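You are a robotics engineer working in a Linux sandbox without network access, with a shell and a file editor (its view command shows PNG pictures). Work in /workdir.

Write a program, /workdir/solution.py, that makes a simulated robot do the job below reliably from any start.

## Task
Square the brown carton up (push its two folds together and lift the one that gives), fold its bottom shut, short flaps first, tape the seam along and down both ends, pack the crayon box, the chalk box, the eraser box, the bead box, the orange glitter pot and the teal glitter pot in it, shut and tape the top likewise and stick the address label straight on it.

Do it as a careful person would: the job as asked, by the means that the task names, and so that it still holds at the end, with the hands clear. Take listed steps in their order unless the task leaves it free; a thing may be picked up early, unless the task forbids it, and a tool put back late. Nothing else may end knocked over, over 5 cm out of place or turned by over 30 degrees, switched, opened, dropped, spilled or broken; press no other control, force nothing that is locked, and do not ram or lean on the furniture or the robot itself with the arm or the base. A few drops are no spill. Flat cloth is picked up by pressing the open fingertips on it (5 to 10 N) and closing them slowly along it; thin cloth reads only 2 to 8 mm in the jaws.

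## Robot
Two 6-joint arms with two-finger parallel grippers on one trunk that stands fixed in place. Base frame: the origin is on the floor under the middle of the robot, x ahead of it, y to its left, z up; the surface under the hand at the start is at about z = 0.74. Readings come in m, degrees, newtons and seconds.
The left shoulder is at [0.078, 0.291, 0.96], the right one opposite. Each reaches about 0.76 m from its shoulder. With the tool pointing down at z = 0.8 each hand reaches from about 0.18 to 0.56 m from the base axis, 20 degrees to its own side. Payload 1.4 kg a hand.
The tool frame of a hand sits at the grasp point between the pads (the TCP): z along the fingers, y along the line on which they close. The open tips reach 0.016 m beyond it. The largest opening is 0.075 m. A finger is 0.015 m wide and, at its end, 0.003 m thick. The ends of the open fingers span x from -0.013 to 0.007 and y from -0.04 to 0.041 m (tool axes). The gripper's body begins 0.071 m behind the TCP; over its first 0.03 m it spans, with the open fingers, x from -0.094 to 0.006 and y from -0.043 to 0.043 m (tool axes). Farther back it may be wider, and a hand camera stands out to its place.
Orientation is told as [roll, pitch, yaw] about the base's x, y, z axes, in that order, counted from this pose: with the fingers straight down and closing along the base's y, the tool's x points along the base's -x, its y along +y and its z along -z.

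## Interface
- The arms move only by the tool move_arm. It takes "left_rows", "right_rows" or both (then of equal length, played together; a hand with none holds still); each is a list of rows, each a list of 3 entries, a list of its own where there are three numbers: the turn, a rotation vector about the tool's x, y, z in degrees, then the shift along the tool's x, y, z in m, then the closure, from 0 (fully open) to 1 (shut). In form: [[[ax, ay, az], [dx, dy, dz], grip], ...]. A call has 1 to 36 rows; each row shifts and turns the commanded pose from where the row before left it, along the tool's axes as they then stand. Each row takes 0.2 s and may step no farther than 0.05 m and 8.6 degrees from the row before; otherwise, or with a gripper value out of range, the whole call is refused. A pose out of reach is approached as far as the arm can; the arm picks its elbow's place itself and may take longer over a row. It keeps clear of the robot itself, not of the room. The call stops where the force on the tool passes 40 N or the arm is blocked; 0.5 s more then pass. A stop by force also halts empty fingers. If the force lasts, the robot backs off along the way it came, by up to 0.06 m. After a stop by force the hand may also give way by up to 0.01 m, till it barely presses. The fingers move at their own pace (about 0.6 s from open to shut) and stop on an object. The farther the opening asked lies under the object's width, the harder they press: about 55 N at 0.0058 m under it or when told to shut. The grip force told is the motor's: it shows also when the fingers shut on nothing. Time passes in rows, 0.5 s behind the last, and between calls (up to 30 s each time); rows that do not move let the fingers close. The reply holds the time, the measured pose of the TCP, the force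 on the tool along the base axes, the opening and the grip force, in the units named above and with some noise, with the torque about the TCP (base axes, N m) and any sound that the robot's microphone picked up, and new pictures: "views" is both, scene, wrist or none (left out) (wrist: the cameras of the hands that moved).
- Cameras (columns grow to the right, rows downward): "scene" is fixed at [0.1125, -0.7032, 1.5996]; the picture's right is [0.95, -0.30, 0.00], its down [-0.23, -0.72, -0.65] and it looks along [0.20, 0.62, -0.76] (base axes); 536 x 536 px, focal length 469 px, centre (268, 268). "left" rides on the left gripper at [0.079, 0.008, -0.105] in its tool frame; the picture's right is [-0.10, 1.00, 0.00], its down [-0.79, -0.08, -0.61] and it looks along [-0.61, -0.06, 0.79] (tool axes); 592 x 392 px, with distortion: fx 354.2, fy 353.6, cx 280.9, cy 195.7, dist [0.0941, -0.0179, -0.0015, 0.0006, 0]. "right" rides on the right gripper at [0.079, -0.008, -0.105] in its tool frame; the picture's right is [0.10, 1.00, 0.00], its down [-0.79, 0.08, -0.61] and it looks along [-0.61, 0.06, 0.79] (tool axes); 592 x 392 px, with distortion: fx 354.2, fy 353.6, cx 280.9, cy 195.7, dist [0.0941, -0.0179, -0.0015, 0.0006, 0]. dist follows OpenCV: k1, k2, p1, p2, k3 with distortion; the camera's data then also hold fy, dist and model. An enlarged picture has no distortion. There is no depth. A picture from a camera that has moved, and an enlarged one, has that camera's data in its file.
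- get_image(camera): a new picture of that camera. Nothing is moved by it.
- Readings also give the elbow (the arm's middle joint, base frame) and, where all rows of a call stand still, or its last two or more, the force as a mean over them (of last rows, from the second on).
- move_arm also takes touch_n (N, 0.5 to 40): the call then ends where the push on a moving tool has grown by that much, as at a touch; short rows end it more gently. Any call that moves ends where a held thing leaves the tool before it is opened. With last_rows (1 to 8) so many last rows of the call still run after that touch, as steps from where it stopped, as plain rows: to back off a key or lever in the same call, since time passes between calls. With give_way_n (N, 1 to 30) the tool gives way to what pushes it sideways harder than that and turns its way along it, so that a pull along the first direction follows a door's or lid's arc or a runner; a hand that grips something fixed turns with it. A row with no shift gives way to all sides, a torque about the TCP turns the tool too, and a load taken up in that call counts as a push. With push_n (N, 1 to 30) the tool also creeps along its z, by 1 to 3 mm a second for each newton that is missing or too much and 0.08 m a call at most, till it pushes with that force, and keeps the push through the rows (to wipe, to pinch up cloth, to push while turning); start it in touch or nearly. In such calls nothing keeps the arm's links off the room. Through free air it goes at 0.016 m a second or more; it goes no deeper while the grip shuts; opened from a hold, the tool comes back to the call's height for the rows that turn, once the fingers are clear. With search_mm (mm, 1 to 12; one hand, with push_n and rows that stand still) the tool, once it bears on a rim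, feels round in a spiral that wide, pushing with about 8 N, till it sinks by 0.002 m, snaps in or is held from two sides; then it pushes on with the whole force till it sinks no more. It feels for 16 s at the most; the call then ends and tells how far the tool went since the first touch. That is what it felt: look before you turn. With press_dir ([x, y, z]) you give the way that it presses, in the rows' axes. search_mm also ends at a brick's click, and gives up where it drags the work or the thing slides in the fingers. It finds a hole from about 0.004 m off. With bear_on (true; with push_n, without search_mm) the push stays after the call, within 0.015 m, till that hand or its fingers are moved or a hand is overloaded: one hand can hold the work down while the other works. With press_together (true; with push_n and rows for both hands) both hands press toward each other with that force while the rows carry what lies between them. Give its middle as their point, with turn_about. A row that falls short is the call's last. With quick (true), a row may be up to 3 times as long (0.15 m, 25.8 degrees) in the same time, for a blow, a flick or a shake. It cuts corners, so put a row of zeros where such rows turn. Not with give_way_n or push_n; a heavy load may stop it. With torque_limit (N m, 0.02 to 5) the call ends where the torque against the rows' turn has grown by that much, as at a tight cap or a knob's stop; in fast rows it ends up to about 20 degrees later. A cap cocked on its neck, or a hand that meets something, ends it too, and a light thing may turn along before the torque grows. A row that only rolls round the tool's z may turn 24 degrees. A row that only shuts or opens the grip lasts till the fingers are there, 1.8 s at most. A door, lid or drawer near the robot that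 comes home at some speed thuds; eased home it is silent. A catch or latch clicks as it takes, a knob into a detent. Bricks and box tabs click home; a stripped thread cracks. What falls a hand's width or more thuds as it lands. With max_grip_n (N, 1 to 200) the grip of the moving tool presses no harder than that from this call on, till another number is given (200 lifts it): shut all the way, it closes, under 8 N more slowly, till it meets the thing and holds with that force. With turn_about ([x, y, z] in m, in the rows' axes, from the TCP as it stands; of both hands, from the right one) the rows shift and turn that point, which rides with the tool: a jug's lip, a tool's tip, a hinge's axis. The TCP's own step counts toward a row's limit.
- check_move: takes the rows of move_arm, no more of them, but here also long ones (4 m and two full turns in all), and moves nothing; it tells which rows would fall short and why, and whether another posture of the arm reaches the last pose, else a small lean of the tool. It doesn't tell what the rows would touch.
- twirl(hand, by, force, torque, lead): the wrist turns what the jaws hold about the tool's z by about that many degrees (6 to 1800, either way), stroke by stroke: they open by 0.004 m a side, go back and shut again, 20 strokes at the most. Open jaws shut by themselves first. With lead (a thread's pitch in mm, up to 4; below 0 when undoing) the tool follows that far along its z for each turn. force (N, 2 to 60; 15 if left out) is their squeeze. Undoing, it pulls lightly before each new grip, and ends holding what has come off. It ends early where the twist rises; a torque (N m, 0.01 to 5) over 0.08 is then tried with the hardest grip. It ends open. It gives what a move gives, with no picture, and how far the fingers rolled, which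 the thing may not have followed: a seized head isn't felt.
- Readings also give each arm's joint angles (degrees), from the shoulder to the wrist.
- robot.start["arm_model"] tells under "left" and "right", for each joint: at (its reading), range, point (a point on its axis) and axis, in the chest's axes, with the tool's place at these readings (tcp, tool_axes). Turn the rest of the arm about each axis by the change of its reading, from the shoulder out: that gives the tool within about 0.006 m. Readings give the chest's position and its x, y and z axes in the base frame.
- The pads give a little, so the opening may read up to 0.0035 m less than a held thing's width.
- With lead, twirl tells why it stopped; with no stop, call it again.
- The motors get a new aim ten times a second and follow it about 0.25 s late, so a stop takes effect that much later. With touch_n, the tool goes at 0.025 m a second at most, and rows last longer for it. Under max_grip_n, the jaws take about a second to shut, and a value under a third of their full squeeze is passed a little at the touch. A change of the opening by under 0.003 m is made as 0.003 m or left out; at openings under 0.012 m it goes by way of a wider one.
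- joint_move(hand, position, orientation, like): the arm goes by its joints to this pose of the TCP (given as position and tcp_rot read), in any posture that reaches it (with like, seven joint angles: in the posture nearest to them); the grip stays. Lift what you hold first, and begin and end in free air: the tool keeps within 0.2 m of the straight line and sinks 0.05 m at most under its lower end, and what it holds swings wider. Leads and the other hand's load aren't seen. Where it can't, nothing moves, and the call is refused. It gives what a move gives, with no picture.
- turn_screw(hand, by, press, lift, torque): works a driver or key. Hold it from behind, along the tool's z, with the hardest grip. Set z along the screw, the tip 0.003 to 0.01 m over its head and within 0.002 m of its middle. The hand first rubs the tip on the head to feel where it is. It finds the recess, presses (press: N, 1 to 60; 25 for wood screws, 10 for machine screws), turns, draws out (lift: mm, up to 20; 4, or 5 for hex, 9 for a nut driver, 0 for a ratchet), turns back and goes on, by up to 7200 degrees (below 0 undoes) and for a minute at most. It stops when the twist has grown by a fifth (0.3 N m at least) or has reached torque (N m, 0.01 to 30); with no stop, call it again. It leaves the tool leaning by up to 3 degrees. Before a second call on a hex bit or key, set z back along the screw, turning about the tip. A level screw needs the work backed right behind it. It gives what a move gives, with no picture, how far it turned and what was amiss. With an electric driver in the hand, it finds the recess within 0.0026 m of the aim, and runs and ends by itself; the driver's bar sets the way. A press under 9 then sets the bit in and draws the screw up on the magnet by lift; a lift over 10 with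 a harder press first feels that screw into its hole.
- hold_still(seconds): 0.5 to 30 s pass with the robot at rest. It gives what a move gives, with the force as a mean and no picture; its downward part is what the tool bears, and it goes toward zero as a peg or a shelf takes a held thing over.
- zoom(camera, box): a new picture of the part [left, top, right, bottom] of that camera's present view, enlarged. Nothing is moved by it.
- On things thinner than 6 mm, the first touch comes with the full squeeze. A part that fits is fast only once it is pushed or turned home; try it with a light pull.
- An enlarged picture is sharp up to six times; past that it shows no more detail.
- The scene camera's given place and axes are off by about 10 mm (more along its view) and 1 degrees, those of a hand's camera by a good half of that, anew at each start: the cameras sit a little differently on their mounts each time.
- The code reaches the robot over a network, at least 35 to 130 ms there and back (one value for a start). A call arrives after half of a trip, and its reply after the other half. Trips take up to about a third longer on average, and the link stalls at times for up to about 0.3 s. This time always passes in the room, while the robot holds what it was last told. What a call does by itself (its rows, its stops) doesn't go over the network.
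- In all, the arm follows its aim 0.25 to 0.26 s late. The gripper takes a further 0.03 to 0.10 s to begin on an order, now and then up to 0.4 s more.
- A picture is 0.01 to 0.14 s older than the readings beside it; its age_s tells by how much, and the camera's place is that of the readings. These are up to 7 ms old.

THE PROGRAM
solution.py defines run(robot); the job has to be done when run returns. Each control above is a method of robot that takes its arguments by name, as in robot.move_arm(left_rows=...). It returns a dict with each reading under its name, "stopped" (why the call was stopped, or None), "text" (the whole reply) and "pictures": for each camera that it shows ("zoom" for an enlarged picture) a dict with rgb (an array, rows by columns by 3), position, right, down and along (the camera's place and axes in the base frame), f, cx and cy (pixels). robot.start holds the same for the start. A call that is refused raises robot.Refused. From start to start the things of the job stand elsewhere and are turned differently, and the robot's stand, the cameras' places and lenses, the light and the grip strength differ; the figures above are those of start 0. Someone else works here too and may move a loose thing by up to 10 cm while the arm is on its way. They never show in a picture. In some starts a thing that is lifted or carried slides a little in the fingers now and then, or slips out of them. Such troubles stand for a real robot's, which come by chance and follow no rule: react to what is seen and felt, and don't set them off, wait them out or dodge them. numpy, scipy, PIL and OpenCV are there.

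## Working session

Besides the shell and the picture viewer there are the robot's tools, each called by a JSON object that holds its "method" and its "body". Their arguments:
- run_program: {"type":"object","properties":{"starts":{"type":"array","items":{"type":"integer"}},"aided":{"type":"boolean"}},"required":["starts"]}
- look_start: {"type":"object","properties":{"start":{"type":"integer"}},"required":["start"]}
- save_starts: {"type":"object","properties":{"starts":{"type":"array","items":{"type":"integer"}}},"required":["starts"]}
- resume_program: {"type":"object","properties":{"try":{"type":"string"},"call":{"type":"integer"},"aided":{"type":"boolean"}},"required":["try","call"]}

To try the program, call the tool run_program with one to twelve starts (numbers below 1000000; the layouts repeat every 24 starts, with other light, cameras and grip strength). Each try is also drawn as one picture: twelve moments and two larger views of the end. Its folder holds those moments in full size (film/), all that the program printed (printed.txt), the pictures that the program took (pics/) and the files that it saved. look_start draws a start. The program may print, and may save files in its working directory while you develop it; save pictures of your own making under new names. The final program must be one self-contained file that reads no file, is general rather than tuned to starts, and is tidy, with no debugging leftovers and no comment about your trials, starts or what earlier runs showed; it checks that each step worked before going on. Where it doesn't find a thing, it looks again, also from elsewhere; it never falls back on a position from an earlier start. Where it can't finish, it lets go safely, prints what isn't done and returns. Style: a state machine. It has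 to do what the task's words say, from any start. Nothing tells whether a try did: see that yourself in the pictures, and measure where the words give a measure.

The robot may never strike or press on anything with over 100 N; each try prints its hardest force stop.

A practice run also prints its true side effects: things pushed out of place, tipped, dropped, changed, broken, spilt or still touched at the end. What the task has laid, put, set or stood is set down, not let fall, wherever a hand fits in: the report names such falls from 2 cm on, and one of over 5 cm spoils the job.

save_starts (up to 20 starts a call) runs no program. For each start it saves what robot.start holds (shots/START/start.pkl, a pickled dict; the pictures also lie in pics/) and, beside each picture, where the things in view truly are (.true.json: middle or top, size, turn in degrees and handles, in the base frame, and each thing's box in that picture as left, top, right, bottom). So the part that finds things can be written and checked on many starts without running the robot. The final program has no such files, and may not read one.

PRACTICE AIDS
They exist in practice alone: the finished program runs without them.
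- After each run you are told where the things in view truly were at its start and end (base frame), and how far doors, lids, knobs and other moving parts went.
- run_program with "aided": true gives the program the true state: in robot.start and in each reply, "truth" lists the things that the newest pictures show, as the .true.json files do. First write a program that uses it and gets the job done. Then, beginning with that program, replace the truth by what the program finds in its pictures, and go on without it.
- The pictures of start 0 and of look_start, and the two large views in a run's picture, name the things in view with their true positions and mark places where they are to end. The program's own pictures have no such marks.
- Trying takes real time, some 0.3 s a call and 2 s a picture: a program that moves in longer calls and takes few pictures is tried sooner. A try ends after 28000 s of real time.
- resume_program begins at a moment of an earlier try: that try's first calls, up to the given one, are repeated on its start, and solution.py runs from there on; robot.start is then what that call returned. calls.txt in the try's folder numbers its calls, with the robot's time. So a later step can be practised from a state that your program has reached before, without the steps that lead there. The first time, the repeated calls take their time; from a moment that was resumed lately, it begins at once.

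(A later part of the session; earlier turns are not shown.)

View /workdir/tmp/m.png

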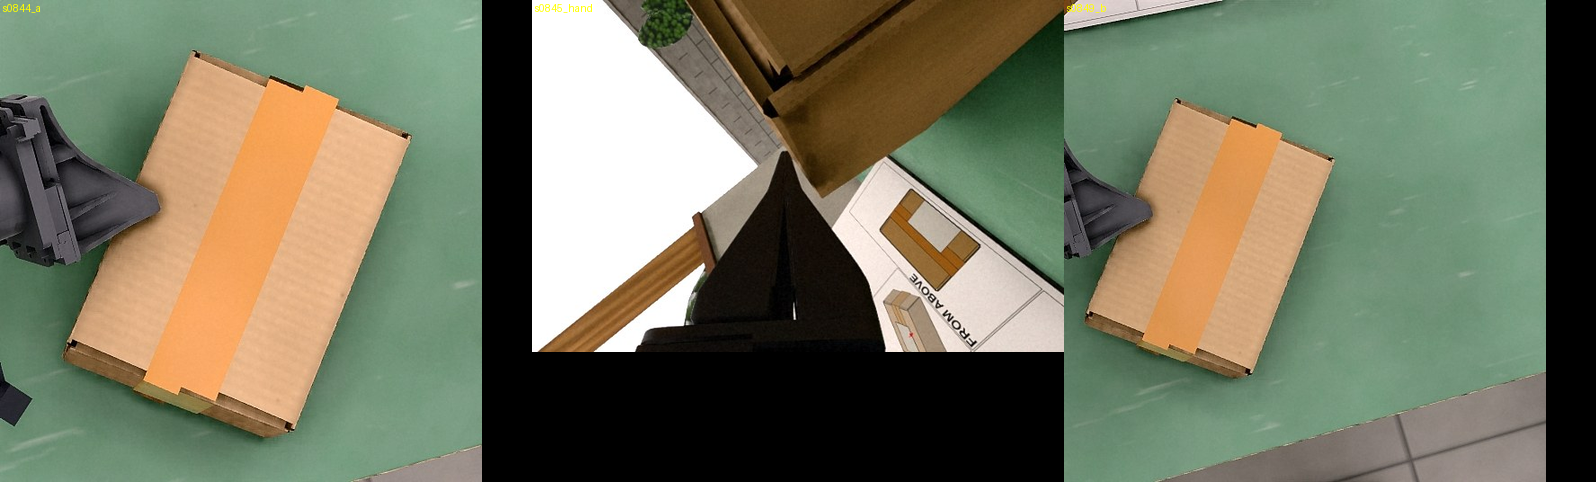

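```bash
cd /workdir && sed -n 130,248p src/b_arm.py; cat src/g2_flaps.py | sed -n 95,259p
```

```text
def closure(width):
    return float(np.clip(1 - width / WIDEST, 0, 1))


class Arm:
    """One arm: its calibration, its last readings and what it was last told."""

    def __init__(self, hand, reply):
        self.hand, self.foot = hand, vec(.06, .3 * SIDE[hand], .919)
        self.errors = USUAL_ERRORS.copy()
        self.sent = read_pose(reply, hand)
        self.aim = joint_angles(hand, self.sent)
        self.lead = self.bias = np.zeros(6)
        self.force = np.zeros(3)
        self.carry()
        self.read(reply)
        self.astray = True
        self.grip = closure(self.width)
        picture = reply["pictures"][hand]
        self.mount = self.sent.inverse() @ Camera(picture).pose

    def read(self, reply):
        self.q = joint_angles(self.hand, read_pose(reply, self.hand))
        self.width, self.joints = reply[self.hand + "_gripper_width"], list(reply[self.hand + "_joint angles"])

    def carry(self, held=None, balls=np.zeros((0, 4)), weight=0.0, weight_at=np.zeros(3)):
        """Note what the hand holds: its frame in the tool's axes, balls that cover it and its weight."""
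        frame = BASE if held is None else held
        self.held, self.load = held, np.c_[frame @ balls[:, :3], balls[:, 3]]
        self.weight, self.weight_at, self.presses_at = weight, frame @ weight_at, TIP

    @property
    def pinching(self):
        return self.grip == 1 and self.width > .0012

    def pose_at(self, q):
        p, R, _ = true_chain(self.hand, q, self.errors)
        return Pose(p[0], R[0])

    @property
    def strain(self):
        """How far each motor is behind its command."""
        return self.aim + self.lead + self.bias - self.q

    def bias_for(self, q, force):
        """How far beyond these angles the soft motors must be sent to bear the load and press."""
        if not self.weight and not force.any():
            return np.zeros(6)
        return (levers(self.hand, q, self.presses_at) @ force
                + levers(self.hand, q, self.weight_at)[..., 2] * self.weight) / STIFFNESS

    def force_for(self, deflection):
        """The force at the pressing point that best explains so much give in the motors."""
        per_newton = levers(self.hand, self.q, self.presses_at) / STIFFNESS[:, None]
        return np.linalg.lstsq(per_newton / FRICTION[:, None], deflection / FRICTION, rcond=None)[0]

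    @property
    def felt(self):
        """The force with which the hand presses."""
        return self.force_for(self.strain - self.bias_for(self.q, np.zeros(3)))

    @property
    def wanting(self):
        """The further force that would bring the hand to its aim."""
        return self.force_for(self.aim - self.q + WIND_UP * self.strain)

    @property
    def pose(self):
        return self.pose_at(self.q - WIND_UP * self.strain)

    @property
    def aimed(self):
        return self.pose_at(self.aim)

    @property
    def tip(self):
        return self.pose @ TIP

    @property
    def lag(self):
        return self.tip - self.aimed @ TIP

    def angles(self, pose):
        """The motor angles that really bring the tool to a pose, or to each of a stack of poses."""
        foot = foot_error(self.hand, self.errors).inverse()
        q = joint_angles(self.hand, Pose(foot @ pose.p, foot.R @ pose.R))
        return q - joint_errors(self.hand, q.reshape(-1, 6), self.errors).reshape(q.shape)

    def room(self, *poses):
        return float(room_in_joints(self.angles(stack(poses))).min())

    def in_joints(self, rows):
        """Rows of (pose, grip, force) with motor angles for the poses. The arm stops short of poses just beyond its reach."""
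        q, reached, least = self.aim, self.aimed, min(-3, room_in_joints(self.aim) - 1)
        for pose, grip, force in rows:
            if self.room(pose) > least:
                q, reached = self.angles(pose), pose
            elif norm(pose.p - reached.p) > .03:
                raise Trouble(f"the {self.hand} arm cannot reach")
            yield q, grip, force

    def balls(self, q, width=None):
        """Middles (rows by balls by 3) and radii of balls that cover the arm and its load."""
        p, R, links = true_chain(self.hand, q, self.errors)
        finger = FINGER_BALLS + vec(0, (self.width if width is None else width) / 2, 0, 0)
        tool = np.vstack([finger, finger * vec(1, -1, 1, 1), PALM_BALLS, self.load])
        spots = [(0, 1, .5, .05), (0, 1, .8, .05), (1, 2, .3, .06), (2, 3, .25, .04), (2, 3, .5, .04),
                 (2, 3, .75, .04), (2, 3, 1, .045), (3, 4, 1, .038), (4, 5, 1, .04)]
        along = np.stack([links[:, a] + part * (links[:, b] - links[:, a]) for a, b, part, _ in spots], 1)
        middles = np.concatenate([along, p[:, None] + np.einsum("nij,kj->nki", R, tool[:, :3])], 1)
        return middles, np.r_[[spot[3] for spot in spots], tool[:, 3]]

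    def claim(self, q, middles, radii, force):
        """The arm's balls as the other arm must shun them. The robot also guards the links where they are told to be."""
        radii = radii + np.pad(ELBOW_ROOM, (0, len(radii) - len(ELBOW_ROOM)))
        if not force.any():
            return middles, radii
        told = self.balls(q + self.bias_for(q, force))[0]
        return np.concatenate([middles, told[:, :LINKS]], 1), np.r_[radii, radii[:LINKS]]
    body.approach("right", right[0], closure(.045), 0)
    body.move(right=[right[1], 1, 1, 1, 1], speed=.08)
    if shapes:
        partners = body.right.angles(stack([right[1], *right[1:]]))
        keys = pinch_keys(carton.upper[LEFT], *[0] * (count + 3), radius=.057) + [clear_of(0)]
        _, left = best_hold(body, "left", LEFT, keys, cartons, holds(-9, -5), partners)
        body.approach("left", left[0], closure(.045), 0)
        body.move(left=[left[1], 1, 1, 1, 1], speed=.08); dbg("both")
        body.move(left[2:2 + count], right[2:2 + count], speed=.06, spin=20); dbg("squared")
    body.move(right=[(right[-4], -1.5 * Z), right[-3], (right[-2], FREE)] + [closure(.045)] * 3 + [right[-1]], speed=.08, spin=30)
    if shapes:
        body.move(left=[closure(.045)] * 3 + [left[-1]], speed=.08)


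def truing_shapes(carton, goal):
    """The tube on its way to the goal: sheared beyond square, the more the more it has sprung back, and then square."""
    beyond = np.clip(90 + 2.2 * (90 - carton.corner), 60, 126)
    opening = [goal._replace(pose=carton.pose.toward(goal.pose, part), corner=carton.corner + part * (90 - carton.corner))
               for part in (1 / 3, 2 / 3)]
    return opening + [goal._replace(pose=goal.pose.turned(rot(Z, .7 * (90 - corner)), goal.pose.p), corner=corner)
                      for corner in (90, (90 + beyond) / 2, beyond, (90 + beyond) / 2, 90)]


def crease_far_flap(body, carton):
    """Bend the far flap so far in that it stays between the long ones and keeps the tube square."""
    keys = far_keys(carton.upper[FAR], (90, .05), (108, .05))
    stance, way = best_stance(body, carton, FAR, keys, carton.flaps_up(FAR))
    press_flap(body, carton, FAR, keys, way)
    body.move(right=[(claw(carton, FAR, stance, 75, .05, HEEL, 40), FREE), way[2], way[0]], speed=.1)


def spanning(carton, start):
    """Poses and forces of open jaws that press the right flap down from this angle and end on both long flaps."""
    keys = (start - 10, .06, 0), (start + 8, .06, 2), (start / 2 + 45, .058, 4), (78, .054, 4), (90, .05, 4)
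    return [(astride(carton, RIGHT, SPAN, Key(angle, 0, .07, radius)), force * carton.flap_frame(RIGHT, 1, angle).R[:, 0])
            for angle, radius, force in keys]


def hold_shut(body, eyes, carton):
    """Press the right flap down and hold both long flaps with the left hand's open jaws."""
    for _ in range(3):
        body.approach("left", spanning(carton, 30)[0][0].shifted(.025 * Z), closure(.07), 0)
        carton = eyes.glance(carton, "left", bend=(0, 0, 10, 0))
        if carton.upper[RIGHT] < 15:
            break
        way = spanning(carton, np.clip(carton.upper[RIGHT], 20, 45))
        body.move(left=[*way, -14 * Z], speed=.06); dbg("both")
        if norm(body.left.lag) < .02 and body.left.lag[2] < .012:
            body.things["carton"] = carton._replace(upper=SHUT)
            return body.things["carton"]
        body.move(left=[(pose, FREE) for pose, _ in way[::-2]] + [way[0][0].shifted(.025 * Z)], speed=.1)
    raise Trouble("the last flap does not go down")


class Folding:
    """The plan for shutting the upper flaps, and its steps."""

    def __init__(self, body, eyes, carton):
        self.body, self.eyes, self.carton = body, eyes, carton
        longs = [carton.flap(LEFT), carton.flap(RIGHT)]
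        self.foot_keys = far_keys(min(carton.upper[FAR], 56), (90, .046), (96, .045), (97, .052))
        stance, self.foot = best_stance(body, carton, FAR, self.foot_keys, longs, lambda o: 4000 * o[0] - 2 * o[2])
        self.lift = [claw(carton, FAR, stance, *key, 40)
                     for key in ((80, .05, HEEL), (45, FLAP, ARCH), (25, FLAP + .035, ARCH))]
        self.toe_keys = near_keys(min(carton.upper[NEAR], 50))
        _, self.toe = best_stance(body, carton, NEAR, self.toe_keys, longs, lambda o: 4000 * o[0])
        q = body.right.angles(stack([self.toe[-1], self.foot[-1], self.lift[-1]]))

        start = min(carton.upper[LEFT], 52)
        pinned, away = (75, Key(75, 75, .02, .05, True, -.035)) if carton.lower == OPEN else (69, clear_of(69, .02))
        keys = pinch_keys(start, *np.maximum((15, 33, 52, pinned), start)) + [away]
        hold, self.turn = best_hold(body, "left", LEFT, keys, [self.shut(NEAR, FAR)], holds(-9, -7), q[[0, 1, 1, 1, 2]])
        self.fork = [astride(carton, LEFT, (along,) + hold[1:], Key(0, 0, .035, radius, True))
                     for along, radius in ((-.078, .05), (-.07, .012), (-.068, -.006))]

        self.lean = self.leaning()
        span, body.right.presses_at = [pose for pose, _ in spanning(carton, 30)], TIP
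        pin = [carton.on_flap(LEFT, angle, radius, .06) for angle, radius in ((pinned, .051), (90, .044))]
        partners = body.left.angles(stack([*self.turn[5:], *self.lean[::2], self.lean[1].turned(rot(Z, 9), pin[1]),
                                           span[0].shifted(.025 * Z), span[0], span[-1]]))
        R = body.attitude("right", [pin[0] + .03 * Z, *pin], [carton.flap(RIGHT, 1, angle) for angle in (0, 20, 40, 52, 64)],
                          [[carton.flap(LEFT, 1, angle)] for angle in (pinned - 9, pinned - 5, 90)], partners, 30, -13 * Z)
        self.pin, self.pinned = [tip_at(point, R) for point in pin], pinned

    def shut(self, *sides):
        return self.carton.folded(sides, 90)

    def leaning(self, partner=None):
        """The left hand's poses for leaning the right flap in."""
        start = min(self.carton.upper[RIGHT], 45)
        keys = pinch_keys(start, *np.maximum((20, 45, 68), start)) + [Key(38, 38, .03, .045, True), clear_of(38)]
        options = [(along, skew, 1) for along in (.08, .09) for skew in range(-72, -55, 4)]
        return best_hold(self.body, "left", RIGHT, keys, [self.shut(NEAR, FAR, LEFT)], options, [partner])[1]

    def follow(self, guess, **doubt):
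        """See where the carton has slid to, and take the plan along."""
        pose = self.eyes.glance(guess, "left", **doubt).pose
        shift, self.carton = pose @ self.carton.pose.inverse(), self.carton._replace(pose=pose)
        for poses in (self.foot, self.lift, self.turn, self.fork, self.lean, self.pin):
            poses[:] = [shift @ pose for pose in poses]

    def short_flaps(self):
        """The right claw folds the near flap, a left finger takes it over, and the claw then stands on both."""
        body = self.body
        press_flap(body, self.carton, NEAR, self.toe_keys, self.toe); dbg("near")
        body.things["carton"] = self.shut(NEAR)
        body.approach("left", self.turn[0], closure(.035), 0)
        self.follow(self.shut(NEAR), bend=(10, 0, 0, 4))
        body.move([self.fork[0], (self.fork[1], -1 * Z), (self.fork[2], -5 * Z)], speed=.06); dbg("fork")
        body.move(right=[(self.toe[-2].shifted(.012 * Z), FREE), self.toe[3]], speed=.1); dbg("off")
        press_flap(body, self.carton, FAR, self.foot_keys[:-1], self.foot[:-1]); dbg("toe")
        body.right.presses_at = (TOE + HEEL) / 2
        body.move((self.turn[1], FREE), (self.foot[-1], -5 * Z), speed=.08); dbg("foot")
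        if body.right.lag[2] > .014:
            raise Trouble("the short flaps do not go down")
        self.follow(self.shut(NEAR, FAR), bend=(0, 0, 0, 4))

    def set_pin(self):
        """Press a right fingertip on the left flap, anew if the soft arm strays; give the shift that makes up for that."""
        body, trim = self.body, np.zeros(3)
        body.right.presses_at = TIP
        body.approach("right", self.pin[0].shifted(.03 * Z), 1, 0)
        for again in (True, True, False):
            body.move(right=(self.pin[0].shifted(trim), -6 * Z), speed=.06); arms("pin", ["right"])
            astray = (body.right.tip - self.pin[0] @ TIP) * vec(1, 1, 0)
            if abs(astray @ self.carton.pose.R[:, 1]) < .005 or not again:
                return trim
            trim = trim - astray
            body.move(right=(self.pin[0].shifted(trim + .025 * Z), FREE), speed=.08)

    def left_flap(self):
        """The left hand turns the left flap over the short ones, and a right fingertip pins it."""
        body, footed = self.body, self.body.right.force.any()
        if not footed:
            body.approach("left", self.turn[0], closure(.035), 0)
        body.move(left=[self.turn[1], 1, 1, 1, 1, self.turn[2], (self.turn[3], -4 * Z)], speed=.05, spin=25)
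        if not body.left.pinching:
            raise Trouble("the left flap is not between the jaws")
        if footed:
            body.move(right=[(pose, FREE) for pose in self.lift], speed=.08, spin=25)
        body.bear("left", [(pose, -6 * Z) for pose in self.turn[4:6]], vec(.5, .5, 1)); dbg("68")
        if norm(body.left.lag) > .018 or not body.left.pinching:
            raise Trouble("the left flap does not turn")
        self.follow(self.shut(NEAR, FAR).folded([LEFT], self.pinned), bend=(0, 0, 0, 4))
        trim = self.set_pin(); dbg("on")
        body.move(left=[(closure(.02), FREE)] * 2 + [self.turn[6], drawn_back(self.turn[6], .02)], speed=.08); dbg("out")
        body.move(right=(self.pin[1].shifted(trim), -6 * Z), speed=.04); arms("flat")
        body.move(right=-13 * Z); dbg("pinned")
        body.things["carton"] = self.shut(NEAR, FAR, LEFT)
        if abs(body.right.lag[2]) > .012:
            raise Trouble("the left flap does not go down")

    def right_flap(self):
        """The left hand leans the right flap in, presses it down and holds both long flaps with its open jaws."""
        body = self.body
        body.approach("left", self.lean[0].shifted(.015 * Z), closure(.045), 0)
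        self.follow(self.shut(NEAR, FAR, LEFT), bend=(0, 0, 5, 0))
        if norm(body.right.tip - self.pin[1] @ TIP) > .028:
            raise Trouble("the left flap has slipped from under the finger")
        lean = self.leaning(body.right.q)
        body.move(left=[*lean[:2], 1, 1, 1, 1, *lean[2:6], *[closure(.045)] * 3, lean[6]], speed=.08, spin=30); dbg("leaned")
        body.things["carton"] = self.shut(NEAR, FAR, LEFT).folded([RIGHT], 32)
        carton = hold_shut(body, self.eyes, body.things["carton"])
        body.move(right=[FREE, body.right.aimed.shifted(.04 * Z)], speed=.1)
        return carton
```

```bash
cd /workdir && cat src/*.py > tmp/lib.py && cd dev && cat > t303.py <<'E'
from off import *
lib.log=lambda *a:None
job=load_job('158_start273/ck_0[23]*_tape'); b=job.body
b.right.carry(REVERSED.inverse(), GUN_BALLS, 4.3, vec(.02,0,.028))
def best(C,x,y):
    T=Taping(b,C)
    ways = stack([T.pose(*key) for key in ((-.02, .012, 20), (.04, .012, 35), (.09, .012, 48), (.12, .01, 52), (.12, -LEG, 52),(.16, .05, 25))])
    p=T.seam@vec(x,y,.002); qs=b.right.angles(ways)
    r=b.rooms('left',[p+.03*Z,p],[TABLE_TOP]+b.surroundings,[[C.hull]]*2); ok=np.flatnonzero(r.min(0)>2)
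    rr=np.array([*r[:,ok]]+[b.ease('left',tip_at(p,ATTITUDES[ok]),width=0,partner=q) for q in qs])
    k=np.argmin(crowding(rr.T)+30*ATTITUDES[ok,2,2]); return '%s t%.0f'%(ints(rr[:,k]),np.degrees(np.arccos(-ATTITUDES[ok[k],2,2])))
for lower in (OPEN,SHUT):
  for pos in ((.513,-.031,-50),(.5,-.048,-43),(.47,-.05,-37),(.47,-.05,-30)):
    C=standing(*pos,lower=lower)._replace(upper=SHUT); print(lower,pos)
    for x,y in ((0,-.06),(-.03,-.06),(-.06,-.06),(0,-.066),(.04,-.06)): print('    ',x,y,best(C,x,y))
E
python3 t303.py
```

```text
(0.0, 0.0, 0.0, 0.0) (0.513, -0.031, -50)
     0 -0.06 (19,15,13,-14,-46,-55,-21,-44) t72
     -0.03 -0.06 (22,11,5,-20,-61,-63,-34,-55) t72
     -0.06 -0.06 (24,7,-3,-27,-76,-79,-52,-63) t72
     0 -0.066 (20,11,18,-14,-47,-44,-19,-46) t72
     0.04 -0.06 (16,13,16,6,-27,-42,-6,-22) t72
(0.0, 0.0, 0.0, 0.0) (0.5, -0.048, -43)
     0 -0.06 (21,15,13,-6,-12,-36,5,-8) t72
     -0.03 -0.06 (5,6,6,6,-18,-35,-30,6) t72
     -0.06 -0.06 (18,9,19,10,-38,-50,-43,-24) t72
     0 -0.066 (20,15,19,0,-12,-35,5,-4) t72
     0.04 -0.06 (18,16,18,7,5,-20,13,9) t72
(0.0, 0.0, 0.0, 0.0) (0.47, -0.05, -37)
     0 -0.06 (15,17,14,13,11,9,10,10) t60
     -0.03 -0.06 (13,14,10,14,8,5,7,7) t60
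     -0.06 -0.06 (5,5,5,5,5,5,5,5) t72
     0 -0.066 (13,15,15,15,15,12,13,14) t60
     0.04 -0.06 (19,18,19,8,19,13,19,19) t72
(0.0, 0.0, 0.0, 0.0) (0.47, -0.05, -30)
     0 -0.06 (16,18,14,18,18,18,18,18) t60
     -0.03 -0.06 (19,15,10,19,19,19,19,19) t72
     -0.06 -0.06 (19,19,21,20,21,21,21,21) t60
     0 -0.066 (22,25,17,18,23,22,23,25) t48
     0.04 -0.06 (18,18,18,11,18,18,18,18) t60
(90.0, 90.0, 90.0, 90.0) (0.513, -0.031, -50)
     0 -0.06 (19,15,13,-14,-24,-38,1,-57) t72
     -0.03 -0.06 (22,11,5,-20,-35,-52,-13,-70) t72
     -0.06 -0.06 (25,16,5,-28,-54,-70,-26,-81) t60
     0 -0.066 (19,15,18,-8,-24,-37,3,-55) t72
     0.04 -0.06 (16,13,16,6,-14,-21,2,-40) t72
(90.0, 90.0, 90.0, 90.0) (0.5, -0.048, -43)
     0 -0.06 (21,15,13,-6,-3,-10,21,-15) t72
     -0.03 -0.06 (23,11,8,-13,-17,-22,9,-26) t72
     -0.06 -0.06 (27,16,10,-15,-35,-38,-3,-36) t60
     0 -0.066 (21,15,19,0,-2,-10,21,-13) t72
     0.04 -0.06 (18,16,18,7,13,3,13,0) t72
(90.0, 90.0, 90.0, 90.0) (0.47, -0.05, -37)
     0 -0.06 (16,16,14,16,16,12,16,14) t60
     -0.03 -0.06 (21,14,9,21,12,6,20,7) t72
     -0.06 -0.06 (21,12,21,21,5,3,11,0) t72
     0 -0.066 (17,17,17,17,17,15,17,17) t60
     0.04 -0.06 (18,18,18,9,18,18,18,18) t60
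(90.0, 90.0, 90.0, 90.0) (0.47, -0.05, -30)
     0 -0.06 (18,19,14,19,19,19,19,19) t60
     -0.03 -0.06 (19,15,10,19,19,19,19,19) t72
     -0.06 -0.06 (22,19,22,20,23,23,23,23) t60
     0 -0.066 (27,29,17,18,29,29,23,24) t48
     0.04 -0.06 (18,18,18,11,18,18,18,18) t60
```

```bash
cd /workdir && for s in 273 275; do echo $s; awk '/^== fold/{f=1} f{print} /TROUBLE tape/{exit}' runs/158_start$s/log.txt | grep -a "T(" | sed -E 's/^ *(#[0-9]+) (t[0-9]+ )?([a-z0-9]+) .*(T\([^)]*\) -?[0-9]+).*/\3 \4;/' | tr '\n' ' '; echo; done; echo; for f in runs/15[78]_start*/log.txt; do echo -n "$(echo $f | cut -c6-17): "; grep -a "^#[0-9]* \(near\|foot\|pinned\|leaned\|begun\|cut\) " $f | sed -E 's/^ *(#[0-9]+) (t[0-9]+ )?([a-z0-9]+) .*T\([^)]*\) (-?[0-9]+).*/\4/' | cut -c1-4 | tr '\n' ' '; echo; done
```

```text
273
near T(484,-56,861) -41; fork T(489,-60,861) -41; off T(489,-60,861) -41; toe T(490,-59,861) -41; foot T(489,-59,861) -41; 68 T(491,-61,861) -42; on T(491,-57,861) -41; out T(492,-57,861) -41; pinned T(496,-54,861) -39; leaned T(498,-52,861) -40; both T(501,-48,861) -39; both T(514,-32,861) -51; begun T(513,-31,861) -50; trouble T(513,-31,861) -50; 
275
near T(488,-49,861) -42; fork T(492,-54,861) -44; off T(492,-55,861) -44; toe T(492,-54,861) -44; foot T(492,-54,861) -44; 68 T(499,-51,861) -44; on T(499,-50,861) -44; out T(499,-50,861) -43; pinned T(500,-48,861) -43; leaned T(503,-48,861) -43; both T(504,-46,861) -43; begun T(500,-48,861) -43; trouble T(500,-47,861) -43; 

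157_start240: -42 -42 -42 -42 -43 -42 -37 -37 -32 -33 -33 -33 
157_start242: -38 -35 -35 -34 -37 -37 -38 -31 -27 -22 
157_start245: -37 -37 -36 -36 -36 -36 -34 -32 -32 -32 -32 -31 -31 
157_start246: -36 -35 -34 -41 -42 -42 -37 -37 -35 -35 -36 -36 
157_start247: -43 -42 -42 -42 -42 -41 -35 -35 -34 -34 -33 -34 
157_start252: -39 -39 -38 -37 -37 -36 -36 -36 -36 -36 -36 -36 
157_start254: -36 -37 -37 -36 -36 -36 -37 -38 -30 -27 
157_start255: -41 -41 -40 -38 -38 -36 -41 -41 -40 -39 -39 -39 
157_start258: -36 -35 -33 -33 -33 -32 -39 -39 -30 -29 -29 -29 
157_start260: -39 -39 -38 -38 -41 -40 -41 -41 -41 -41 -40 -41 
157_start262: -37 -36 -36 -35 -37 -36 -36 -35 -33 -34 -34 -35 -34 -35 
157_start263: -36 -36 -36 -35 -35 -33 -34 -35 -35 -34 -34 -34 
158_start265: -37 -37 -36 -38 -38 -37 -39 -40 -33 -33 -33 -33 
158_start266: -40 -37 -37 -37 -38 -37 -33 -33 -33 -34 -34 -34 
158_start267: -40 -38 -38 -37 -38 -37 -38 -39 -28 -28 -27 -27 
158_start268: -39 -39 -38 -38 -39 -38 -39 -40 -40 -39 -38 -39 -34 -34 
158_start271: 
158_start272: -37 -36 -38 -39 -39 -36 -39 -39 -39 -40 -39 -39 
158_start273: -41 -41 -39 -40 -50 -37 -37 -40 -40 -39 -39 -39 -39 
158_start274: -40 -42 -41 -41 -41 -40 -38 -38 -30 -30 -30 -30 
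158_start275: -42 -44 -43 -43 -43 -41 -40 -40 -40 -37 -37 -37 -37 
158_start278: -40 -40 -40 -39 -39 -38 -40 -41 -41 -40 -40 -40 
158_start281: -37 -37 -36 -36 -38 -38 -39 -39 -39 -39 -39 -39 
158_start282: -38 -38 -37 -37 -38 -37 -32 -32 -32 -32 -32 -32 
```

```bash
cd /workdir/dev && sed -i 's/for x,y in ((0,-.06),(-.03,-.06),(-.06,-.06),(0,-.066),(.04,-.06))/for x,y in ((.025,-.062),(.05,-.062),(.07,-.062),(.09,-.062))/; s/(.47,-.05,-37),(.47,-.05,-30)/(.47,-.05,-40),(.47,-.05,-33)/' t303.py && python3 t303.py
```

```text
(0.0, 0.0, 0.0, 0.0) (0.513, -0.031, -50)
     0.025 -0.062 (18,15,18,-1,-40,-37,-5,-34) t72
     0.05 -0.062 (15,14,15,10,-24,-36,0,-17) t72
     0.07 -0.062 (14,14,14,14,-20,-23,-5,-10) t72
     0.09 -0.062 (12,12,12,12,-4,-25,4,-4) t72
(0.0, 0.0, 0.0, 0.0) (0.5, -0.048, -43)
     0.025 -0.062 (20,15,20,3,-4,-20,13,-2) t72
     0.05 -0.062 (17,17,17,11,12,-14,11,13) t72
     0.07 -0.062 (16,16,16,16,12,-2,6,16) t72
     0.09 -0.062 (15,15,15,15,9,10,6,15) t72
(0.0, 0.0, 0.0, 0.0) (0.47, -0.05, -40)
     0.025 -0.062 (20,18,20,11,11,-6,20,20) t72
     0.05 -0.062 (19,18,19,11,19,5,16,19) t72
     0.07 -0.062 (18,18,18,18,12,15,11,18) t72
     0.09 -0.062 (15,15,15,15,9,15,15,15) t72
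(0.0, 0.0, 0.0, 0.0) (0.47, -0.05, -33)
     0.025 -0.062 (18,18,18,14,18,18,18,18) t60
     0.05 -0.062 (18,18,18,13,18,18,18,18) t60
     0.07 -0.062 (18,18,18,18,16,18,18,18) t60
     0.09 -0.062 (18,18,18,18,12,18,18,18) t60
(90.0, 90.0, 90.0, 90.0) (0.513, -0.031, -50)
     0.025 -0.062 (17,14,17,10,-19,-29,9,-45) t72
     0.05 -0.062 (15,14,15,10,-12,-15,0,-35) t72
     0.07 -0.062 (13,11,13,13,-3,-15,6,-25) t72
     0.09 -0.062 (12,12,12,12,5,-4,4,-17) t72
(90.0, 90.0, 90.0, 90.0) (0.5, -0.048, -43)
     0.025 -0.062 (19,17,19,11,5,-4,19,-5) t72
     0.05 -0.062 (17,17,17,11,17,8,11,5) t72
     0.07 -0.062 (15,14,15,15,12,10,15,12) t72
     0.09 -0.062 (14,14,14,14,9,14,13,14) t72
(90.0, 90.0, 90.0, 90.0) (0.47, -0.05, -40)
     0.025 -0.062 (19,15,19,11,19,9,19,5) t72
     0.05 -0.062 (19,18,19,11,19,19,16,12) t72
     0.07 -0.062 (18,18,18,18,14,14,18,18) t60
     0.09 -0.062 (18,18,18,18,11,18,18,18) t60
(90.0, 90.0, 90.0, 90.0) (0.47, -0.05, -33)
     0.025 -0.062 (18,18,18,14,18,18,18,18) t60
     0.05 -0.062 (18,18,18,13,18,18,18,18) t60
     0.07 -0.062 (18,18,18,18,16,18,18,18) t60
     0.09 -0.062 (18,18,18,18,12,18,18,18) t60
```

```bash
cd /workdir && python3 - <<'E'
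exec(open('dev/ed.py').read())
sub('d_body','''        best = np.argmin(crowding(np.transpose(rooms)) + 30 * rise + 900 * (rise > -cos(tilt)))''','''        beyond = room_in_joints(self.arms[hand].angles(tip_at(points[0], ATTITUDES[chosen]))) < -2
        best = np.argmin(crowding(np.transpose(rooms)) + 30 * rise + 900 * (rise > -cos(tilt)) + 1e6 * beyond)''')
sub('g3_tape','''        """Move the left hand from the seam to the left flap, to hold the carton against the gun."""''','''        """Move the left hand from the seam to the left flap, to hold the carton against the gun.

        The more the near end is turned toward the left arm, the nearer to it that arm must press to stay out of the way."""''')
sub('g3_tape','''        put_finger(self.body, "left", [self.seam @ vec(0, -.06, .002)], carton''','''        along = np.clip(-.008 * (carton.pose.yaw + 35), 0, .05)
        put_finger(self.body, "left", [self.seam @ vec(along, -.06, .002)], carton''')
sub('h_job','''            raise Trouble("the flaps are not shut")
''','''            raise Trouble("the flaps are not shut")
        if wrap(carton.pose.yaw - self.work.pose.yaw) < -9:
            raise Trouble("the carton has turned too far")
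''')
E
grep -a -B16 -A6 "TROUBLE return_gun" runs/158_start273/log.txt | cut -c1-210; grep -a -B8 -A8 "TROUBLE return_gun" runs/158_start281/log.txt | cut -c1-210; grep -n "^def slide" -A62 src/g1_square.py
```

```text
  attitude left (17,16,17,17,17,17,17,17) (-15,-85,-50)
  attitude right (27,29,24,38,33,34,29,23,24,38,33,34,29) (20,7,-98)
   stroke (-62,0,-1)
   stroke (-66,-25,-1)
   stroke (-63,27,-1)
   #1099 carton (475,-51,788) -39 th90 (90,90,90,90) o0.73 c1.72 s1.00 |  in (475,-56,748) 140.0
   #1100 label (4,4,0) -0.5 o0.97 c1.59 s1.00
    label smoothed (-1,-7,-2) yaw -0.6 tilt 0
== return_gun #1101 t1986 wall 2795
   #1102 carton (475,-51,788) -40 th90 (90,90,90,90) o0.73 c1.71 s1.00 |  in (475,-56,748) 140.0
  attitudes (19,19,19,19,19) (-13,-73,-67) (-13,-73,-67)
  attitudes (23,21,20,19,18) (43,75,-50) (48,82,-31)
  slide 5 of 5 (0,79,-15,0,-79,-15) (136,136,136,136,136)
  #1111 t2009 move_arm !! stopped in row 4 (left hand): the force on the tool passed its limit at 40 N (the readings are from after the stop); the commanded pose is now the measured one stopped in row 4 (left h
#1111 t2009 trouble l (528,23,762) e(0,0,0) r(0,0,0) f(0,0,0) w0 F7 L(0,0,0) | r (421,-118,774) e(0,0,0) r(0,0,0) f(0,0,0) w0 F2 L(0,0,0)
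   #1112 trouble T(474,-55,787) -40  Kb:90 Fb:90 Lb:90 Kt:90 Ft:90 Lt:90 Rt:90 Kw:91 Rw:89 in (475,-56,748) 140.0
TROUBLE return_gun stopped in row 4 (left hand): the force on the tool passed its limit at 40 N (the readings are from  @return_gun:3341>slide_carton:3235>slide:1358>move:723>play:674
== return_gun #1120 t2025 wall 2827
   #1121 carton (476,-52,788) -39 th90 (90,90,90,90) o0.73 c1.71 s1.00 |  in (475,-56,748) 140.0
  attitudes (18,19,19,19,19) (-13,-73,-67) (-13,-73,-67)
  attitudes (23,21,20,19,18) (43,75,-50) (48,82,-31)
  slide 5 of 5 (0,79,-15,0,-79,-15) (136,136,136,136,136)
#1130 t2047 clamp l (525,14,762) e(-4,0,-11) r(0,1,0) f(-5,-7,2) w0 F13 L(-10,9,-10) | r (427,-115,776) e(3,0,2) r(0,0,0) f(7,9,-3) w0 F10 L(12,-11,-9)
== return_gun #927 t1746 wall 2471
   #928 carton (467,-43,788) -41 th90 (90,90,90,90) o0.78 c1.61 s1.00 |  in (471,-44,748) 140.0
  gun grip 0 -40 (30) (30)
   #933 gun (412,-559) 29 o0.88 c1.51 s0.51 err (0,3) 1
#940 t1767 gun r (372,-601,743) e(0,-1,-2) r(0,0,0) f(1,0,-5) w22 F4 L(17,9,-17)
   #949 gun (583,-199) 4 o0.88 c1.61 s0.60 err (1,-1) 2
#949 t1783 trouble l (35,607,932) e(2,-5,-2) r(0,0,0) f(-2,-1,2) w0 F2 L(-10,9,10) | r (513,-223,809) e(-2,0,-8) r(0,1,0) f(-2,0,7) w40 F3 L(-10,-9,10)
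   #950 trouble T(470,-43,787) -40  Fb:90 Lb:90 Ft:90 Lt:90 Lw:89 in (471,-44,748) 140.0
TROUBLE return_gun the tape gun does not lie where it was put @return_gun:3344>lay_gun:3053
== return_gun #954 t1790 wall 2518
   #955 carton (468,-45,788) -41 th90 (90,90,90,90) o0.79 c1.30 s1.00 |  in (471,-44,748) 140.0
   #959 carton (468,-45,788) -41 th90 (90,90,90,90) o0.75 c1.41 s1.98 |  Fb:90 Kt:90 Ft:90 Lt:90 Rt:90 Lw:89 Rw:89 in (471,-44,748) 140.0
  attitudes (17,17,17) (-13,-73,-67) (-13,-73,-67)
  attitudes (15,15,15) (70,25,-67) (70,25,-67)
  slide 3 of 3 (0,79,-15,0,-79,-15) (110,110,110)
#967 t1829 clamp l (518,18,762) e(-6,-1,-11) r(0,2,0) f(-5,-7,2) w0 F14 L(-10,9,-10) | r (413,-110,773) e(0,-3,0) r(0,0,-1) f(18,15,-16) w0 F11 L(20,-9,10)
#968 t1830 clamp l (518,18,763) e(-6,-1,-11) r(0,2,0) f(-5,-7,2) w0 F15 L(-10,9,-10) | r (413,-110,773) e(0,-3,0) r(0,0,-1) f(17,14,-16) w0 F12 L(20,-9,10)
39:def slide(body, way, shape, pairs):
40-    """Slide a thing through frames with a fingertip of each hand, at the best of these pairs of points, as far as the
41-    arms allow. The flat carton is pressed from above. The opened one is pressed from two sides, and best behind its
42-    middle, or else its front edge digs in. Returns the frame that it has come to."""
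43-    touched = [[TABLE_TOP, moved(shape, frame)] for frame in way]
44-    around = [Block(box.pose, box.half + .006) for box in body.surroundings]
45-    course = unit(way[-1].p - way[0].p) * (shape is not FLAT)
46-    plans = []
47-    for pair in pairs + [pair[::-1] for pair in pairs]:
48-        spots = np.array([frame @ np.array(pair) for frame in way])
49-        apart = (spots[:, 0] - spots[:, 1])[:, 1] > -.03
50-        lever = spots[0].mean(0) - way[0].p
51-        if apart[:2].all():
52-            rooms = [body.rooms(hand, spots[:, k], around, touched) for k, hand in enumerate(HANDS)]
53-            least = np.minimum.accumulate(np.where(apart, np.min([room.max(1) for room in rooms], 0), -9))
54-            count = int((least > 6).sum())
55-            liking = (.01 * least[count - 1] + .3 * min(spots[:max(count, 1), :, 0].min(), .34)
56-                      - 5 * max(lever @ course, -.02) - 4 * abs(np.cross(lever, course)[2]))
57-            plans.append((count + liking, count, pair, spots, rooms))
58-    for _, count, pair, spots, rooms in sorted(plans, key=lambda plan: -plan[0]):
59-        if count < 2:
60-            break
61-        pushes = np.array([[-Z if shape is FLAT else frame.R @ into_wall(point) for point in pair] for frame in way[:count]])
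62-        attitudes = [smoothest(rooms[k][:count], -25 * pushes[:, k] @ ATTITUDES[:, :, 2].T) for k in range(2)]
63-        poses = [[tip_at(spot, R) if shape is FLAT else touching(spot, R, push)
64-                  for spot, R, push in zip(spots[:, k], attitudes[k], pushes[:, k])] for k in range(2)]
65-        gaps = [body.clearance("left", body.left.angles(left)[None], [], body.right.angles(right), 0)[0]
66-                for left, right in zip(*poses)]
67-        count = int((np.minimum.accumulate(gaps) > .003).sum())
68-        if count < 2:
69-            continue
70-        log("  slide", count, "of", len(way), ints(1000 * way[0].local(spots[0]).ravel()), ints(1000 * np.array(gaps)))
71-        first, last = ([poses[k][n].shifted(-.016 * pushes[n, k]) for k in range(2)] for n in (0, count - 1))
72-        for hand, pose in zip(HANDS, first):
73-            body.approach(hand, pose.shifted(.015 * Z), 1, 0)
74-        body.move(*([first[k], poses[k][0]] for k in range(2)), speed=.04)
75-        if shape is FLAT:
76-            body.drag(poses[0][:count], poses[1][:count], 4)
77-        elif norm(np.cross(pair[1] - pair[0], into_wall(pair[0]))) > .01:
78-            body.shove(poses[0][:count], poses[1][:count], pushes[:count])
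79-        else:
80-            body.clamp(poses[0][:count], poses[1][:count], 9)
81-        body.move(*([(pose, FREE), pose.shifted(.02 * Z)] for pose in last), speed=.06)
82-        return way[count - 1]
83-    raise Trouble("the carton cannot be slid")
84-
85-
86-class Squaring:
87-    """The left fingertip backs the fold that stays; the right one pushes the other fold, lifts it and leads
88-    it over the top, well beyond square, because the board springs back.
89-
90-    The layers part only if both folds are pushed just between them. So each hand slides in on the table,
91-    leaning so far, and with its jaws so wide, that the leading edge of a fingertip is at that height."""
92-
93-    OPENING = ((28, 7), (36, 6), (46, 5), (60, 4), (75, 3), (90, 3), (105, 3), (115, 3), (126, 3))
94-    PITCHES = (-20, -10, 0, 10, 20, 30)
95-
96-    def __init__(self, body, flat):
97-        self.body, self.flat, self.pitch, self.room = body, flat, {}, 99.0
98-        for hand, keys in (("left", lambda: [self.above("left"), *map(self.backing, (15, 75, 105, 126)), *self.retreat("left")]),
99-                           ("right", lambda: [self.above("right"), self.finger("right", .2, .003, 30),
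100-                                              *map(self.leading, (25, 60, 90, 126)), *self.retreat("right")])):
101-            ways = []
```

```bash
cd /workdir && sed -n 296,368p src/g7_see.py; sed -n 1,38p src/g1_square.py; grep -a " gun (" runs/158_start281/log.txt | head -3
```

```text
        """How far points lie within the table's edges."""
        return inside(self.body.table, points)

    def note(self, name, place):
        self.places[name], self.body.things[name] = place, outline_of(name, place)
        return place

    def unmistakable(self, name, camera):
        """The picture for finding one of the goods, with the carton and the gun's roll of tape marked as unseen."""
        carton, gun = self.body.things.get("carton"), self.places.get("gun")
        if name not in GOODS:
            return camera
        camera = camera.placed(camera.pose)
        camera.clear = camera.clear.copy()
        for points in ([panel_corners(carton).reshape(-1, 3)] if isinstance(carton, Carton) else []) + (
                [gun @ drum(.032, .009, .066, 0, .06)] if gun else []):
            if camera.pose.local(points)[:, 2].min() > .03:
                cv2.fillConvexPoly(camera.clear, cv2.convexHull(camera.project(points).astype(np.int32)), 0)
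        return camera

    def overviews(self):
        """Pictures of the table: from the scene camera, and then from hands that are free to look round."""
        body = self.body
        body.park(*body.idle)
        camera = body.overview()
        if body.table is TABLE_MIDDLE:
            body.table = table_top(camera)
        yield camera.confine(body.table)
        for hand, x, y in self.LOOKOUTS:
            if hand in body.idle:
                camera = body.view(hand, vec(x, y, TABLE), .4)
                body.park(hand)
                yield camera.confine(body.table)

    def seek(self, *names):
        """Look for things all over the table; give the names of those that were not found."""
        missing = list(names)
        for camera in self.overviews():
            for name in list(missing):
                fit = spot(self.unmistakable(name, camera), LOOKS[name]); seen(name, fit, [camera])
                if name == "gun" and fit.own < .72:
                    fit = max(fit, spot(camera, FALLEN_GUN), key=lambda fit: merit(fit) * (fit.seen > .4)); seen(name, fit, [camera])
                if is_sure(fit, .25 if name == "card" else .4):
                    self.note(name, fit.found)
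                    missing.remove(name)
            if not missing:
                break
        return missing

    def find(self, name):
        if self.seek(name):
            raise Trouble(f"the {name} is not to be seen")
        return self.places[name]

    def confirm(self, name, hand):
        """Whether a hand's camera, or else the scene camera, shows the thing about where it was; notes just where."""
        was, cameras = self.places[name], [self.body.picture(hand)]
        if name in GOODS:
            cameras.append(self.unmistakable(name, self.body.look(was.p, .12)))
        fit = locate(cameras, LOOKS[name] if is_flat(was) else FALLEN_GUN, was, .006); seen(name, fit, cameras)
        if is_sure(fit, .2):
            return near(self.note(name, fit.found), was, .012, 8)
        self.find(name)
        return False

    def gone(self, name, hand):
        """Whether bare table shows where one of the goods has just been seen."""
        layers = layers_at(LOOKS[name], self.places[name])
        cameras = [self.body.picture(hand), self.unmistakable(name, self.body.look(self.places[name].p, .12))]
        views = views_of(cameras, layers[0][0], .01, [LOOKS[name].layers[0][0]])
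        within = np.concatenate([view.evidence_round(layers)[0] for view in views]); log("   gone?", len(within), np.round((within == -1).sum() / max(len(within), 1), 2))
        return (within == -1).sum() > .35 * len(within) + 50



# ---------------------------------------------------------------- sliding, squaring and standing up

FLAT = block(BASE, (-.18, -.1215, 0), (.18, .1215, .013))
FLAT_PRESSES = [(vec(*a, .012), vec(*b, .012)) for a, b in (
    ((-.15, 0), (.15, 0)), ((-.08, 0), (.15, 0)), ((-.15, .09), (.15, -.09)), ((-.15, -.09), (.15, .09)), ((-.15, .09), (.15, .09)),
    ((-.15, -.09), (.15, -.09)), ((-.08, .09), (.08, -.09)), ((-.08, -.09), (.08, .09)), ((.07, -.09), (.07, .09)))]
CARTON_CLAMPS = [(vec(-END, 0, -.015), vec(END, 0, -.015))] + [
    (vec(x, WALL, -.015), vec(x, -WALL, -.015)) for x in (-.05, -.02, 0, .02, .05)]


def couples(sense):
    """Pairs of points on opposite walls at which pushes turn the carton on the spot."""
    points = [(-sense * .08, WALL), (-sense * .06, WALL), (-END, -sense * .052)]
    return [(vec(x, y, -.015), vec(-x, -y, -.015)) for x, y in points]


def into_wall(point):
    return -np.sign(point[0]) * X if abs(point[0]) >= END else -np.sign(point[1]) * Y


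def touching(point, R, push):
    """The tool pose whose shut fingertips just meet a surface at a point."""
    return tip_at(point - (np.abs(push @ R[:, :2]) @ vec(.0075, .003)) * push, R)


def sliding_way(start, goal, shape, card):
    """Frames from one place to another, bent away from the card. `shape` is the thing's block in its frame."""
    way = [start]
    steps = int(max(norm(goal.p - start.p) / .02, abs(wrap(goal.yaw - start.yaw)) / 8)) + 1
    for step in range(steps):
        way.append(start.toward(goal, (step + 1) / steps))
        while gap(moved(shape, way[-1]), [card]) < .012:
            way[-1] = way[-1].shifted(-.003 * X)
    return way


   #88 gun (572,-202) 1 o0.89 c1.63 s1.00 err (3,-1) -1 old
   #94 gun (570,-203) 3 o0.89 c1.61 s0.52 err (1,-2) 1
   #110 gun (407,-555) 30 o0.89 c1.50 s0.48 err (2,4) 1
```

```bash
cd /workdir && cat src/*.py > tmp/lib.py && cd dev && cat > t304.py <<'E'
from off import *
job=load_job('158_start273/ck_1101'); b=job.body; C=job.carton
class Stop(Exception): pass
def approach(h,pose,*a):
    P=pose.shifted(-.015*Z); q=b.arms[h].angles(P); m,r=b.arms[h].balls(q[None],0); z=m[0][:,2]-r-TABLE; o=np.argsort(z)[:12]
    print(h,ints(q),ints(1000*(P@TIP)),[(int(k),round(1000*z[k])) for k in o]); d=distance_to(C.hull,m[0])-r; o=np.argsort(d)[:8]; print('   hull',[(int(k),round(1000*d[k])) for k in o])
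    if h=='right': raise Stop
b.approach=approach
try: job.slide_carton(C.pose.shifted(.05*Y))
except Stop: pass
print(PALM_BALLS)
E
python3 t304.py
```

```text
  attitudes (19,19,19,19) (-13,-73,-67) (-13,-73,-67)
  attitudes (23,21,20,19) (43,75,-50) (48,82,-31)
  slide 4 of 4 (0,79,-15,0,-79,-15) (136,136,136,136)
left (13,73,54,48,42,96) (539,26,773) [(26, 15), (17, 15), (25, 24), (16, 24), (33, 28), (34, 28), (35, 28), (18, 31), (9, 31), (20, 32), (11, 32), (24, 32)]
   hull [(9, 18), (18, 20), (10, 27), (19, 31), (12, 35), (11, 36), (20, 40), (21, 43)]
right (5,37,137,-38,47,28) (413,-128,773) [(18, 28), (9, 31), (19, 34), (21, 38), (10, 40), (20, 41), (40, 41), (23, 45), (27, 47), (11, 47), (12, 50), (22, 50)]
   hull [(9, 18), (18, 19), (11, 26), (20, 29), (10, 31), (13, 34), (19, 34), (22, 39)]
[[-0.009 -0.031 -0.086  0.017]
 [-0.009  0.    -0.086  0.017]
 [-0.009  0.031 -0.086  0.017]
 [-0.044 -0.031 -0.086  0.017]
 [-0.044  0.    -0.086  0.017]
 [-0.044  0.031 -0.086  0.017]
 [-0.079 -0.031 -0.086  0.017]
 [-0.079  0.    -0.086  0.017]
 [-0.079  0.031 -0.086  0.017]
 [-0.044  0.    -0.125  0.036]
 [-0.082  0.    -0.118  0.018]
 [ 0.018  0.    -0.122  0.011]
 [ 0.046  0.    -0.12   0.011]
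 [ 0.082  0.    -0.116  0.021]]
```

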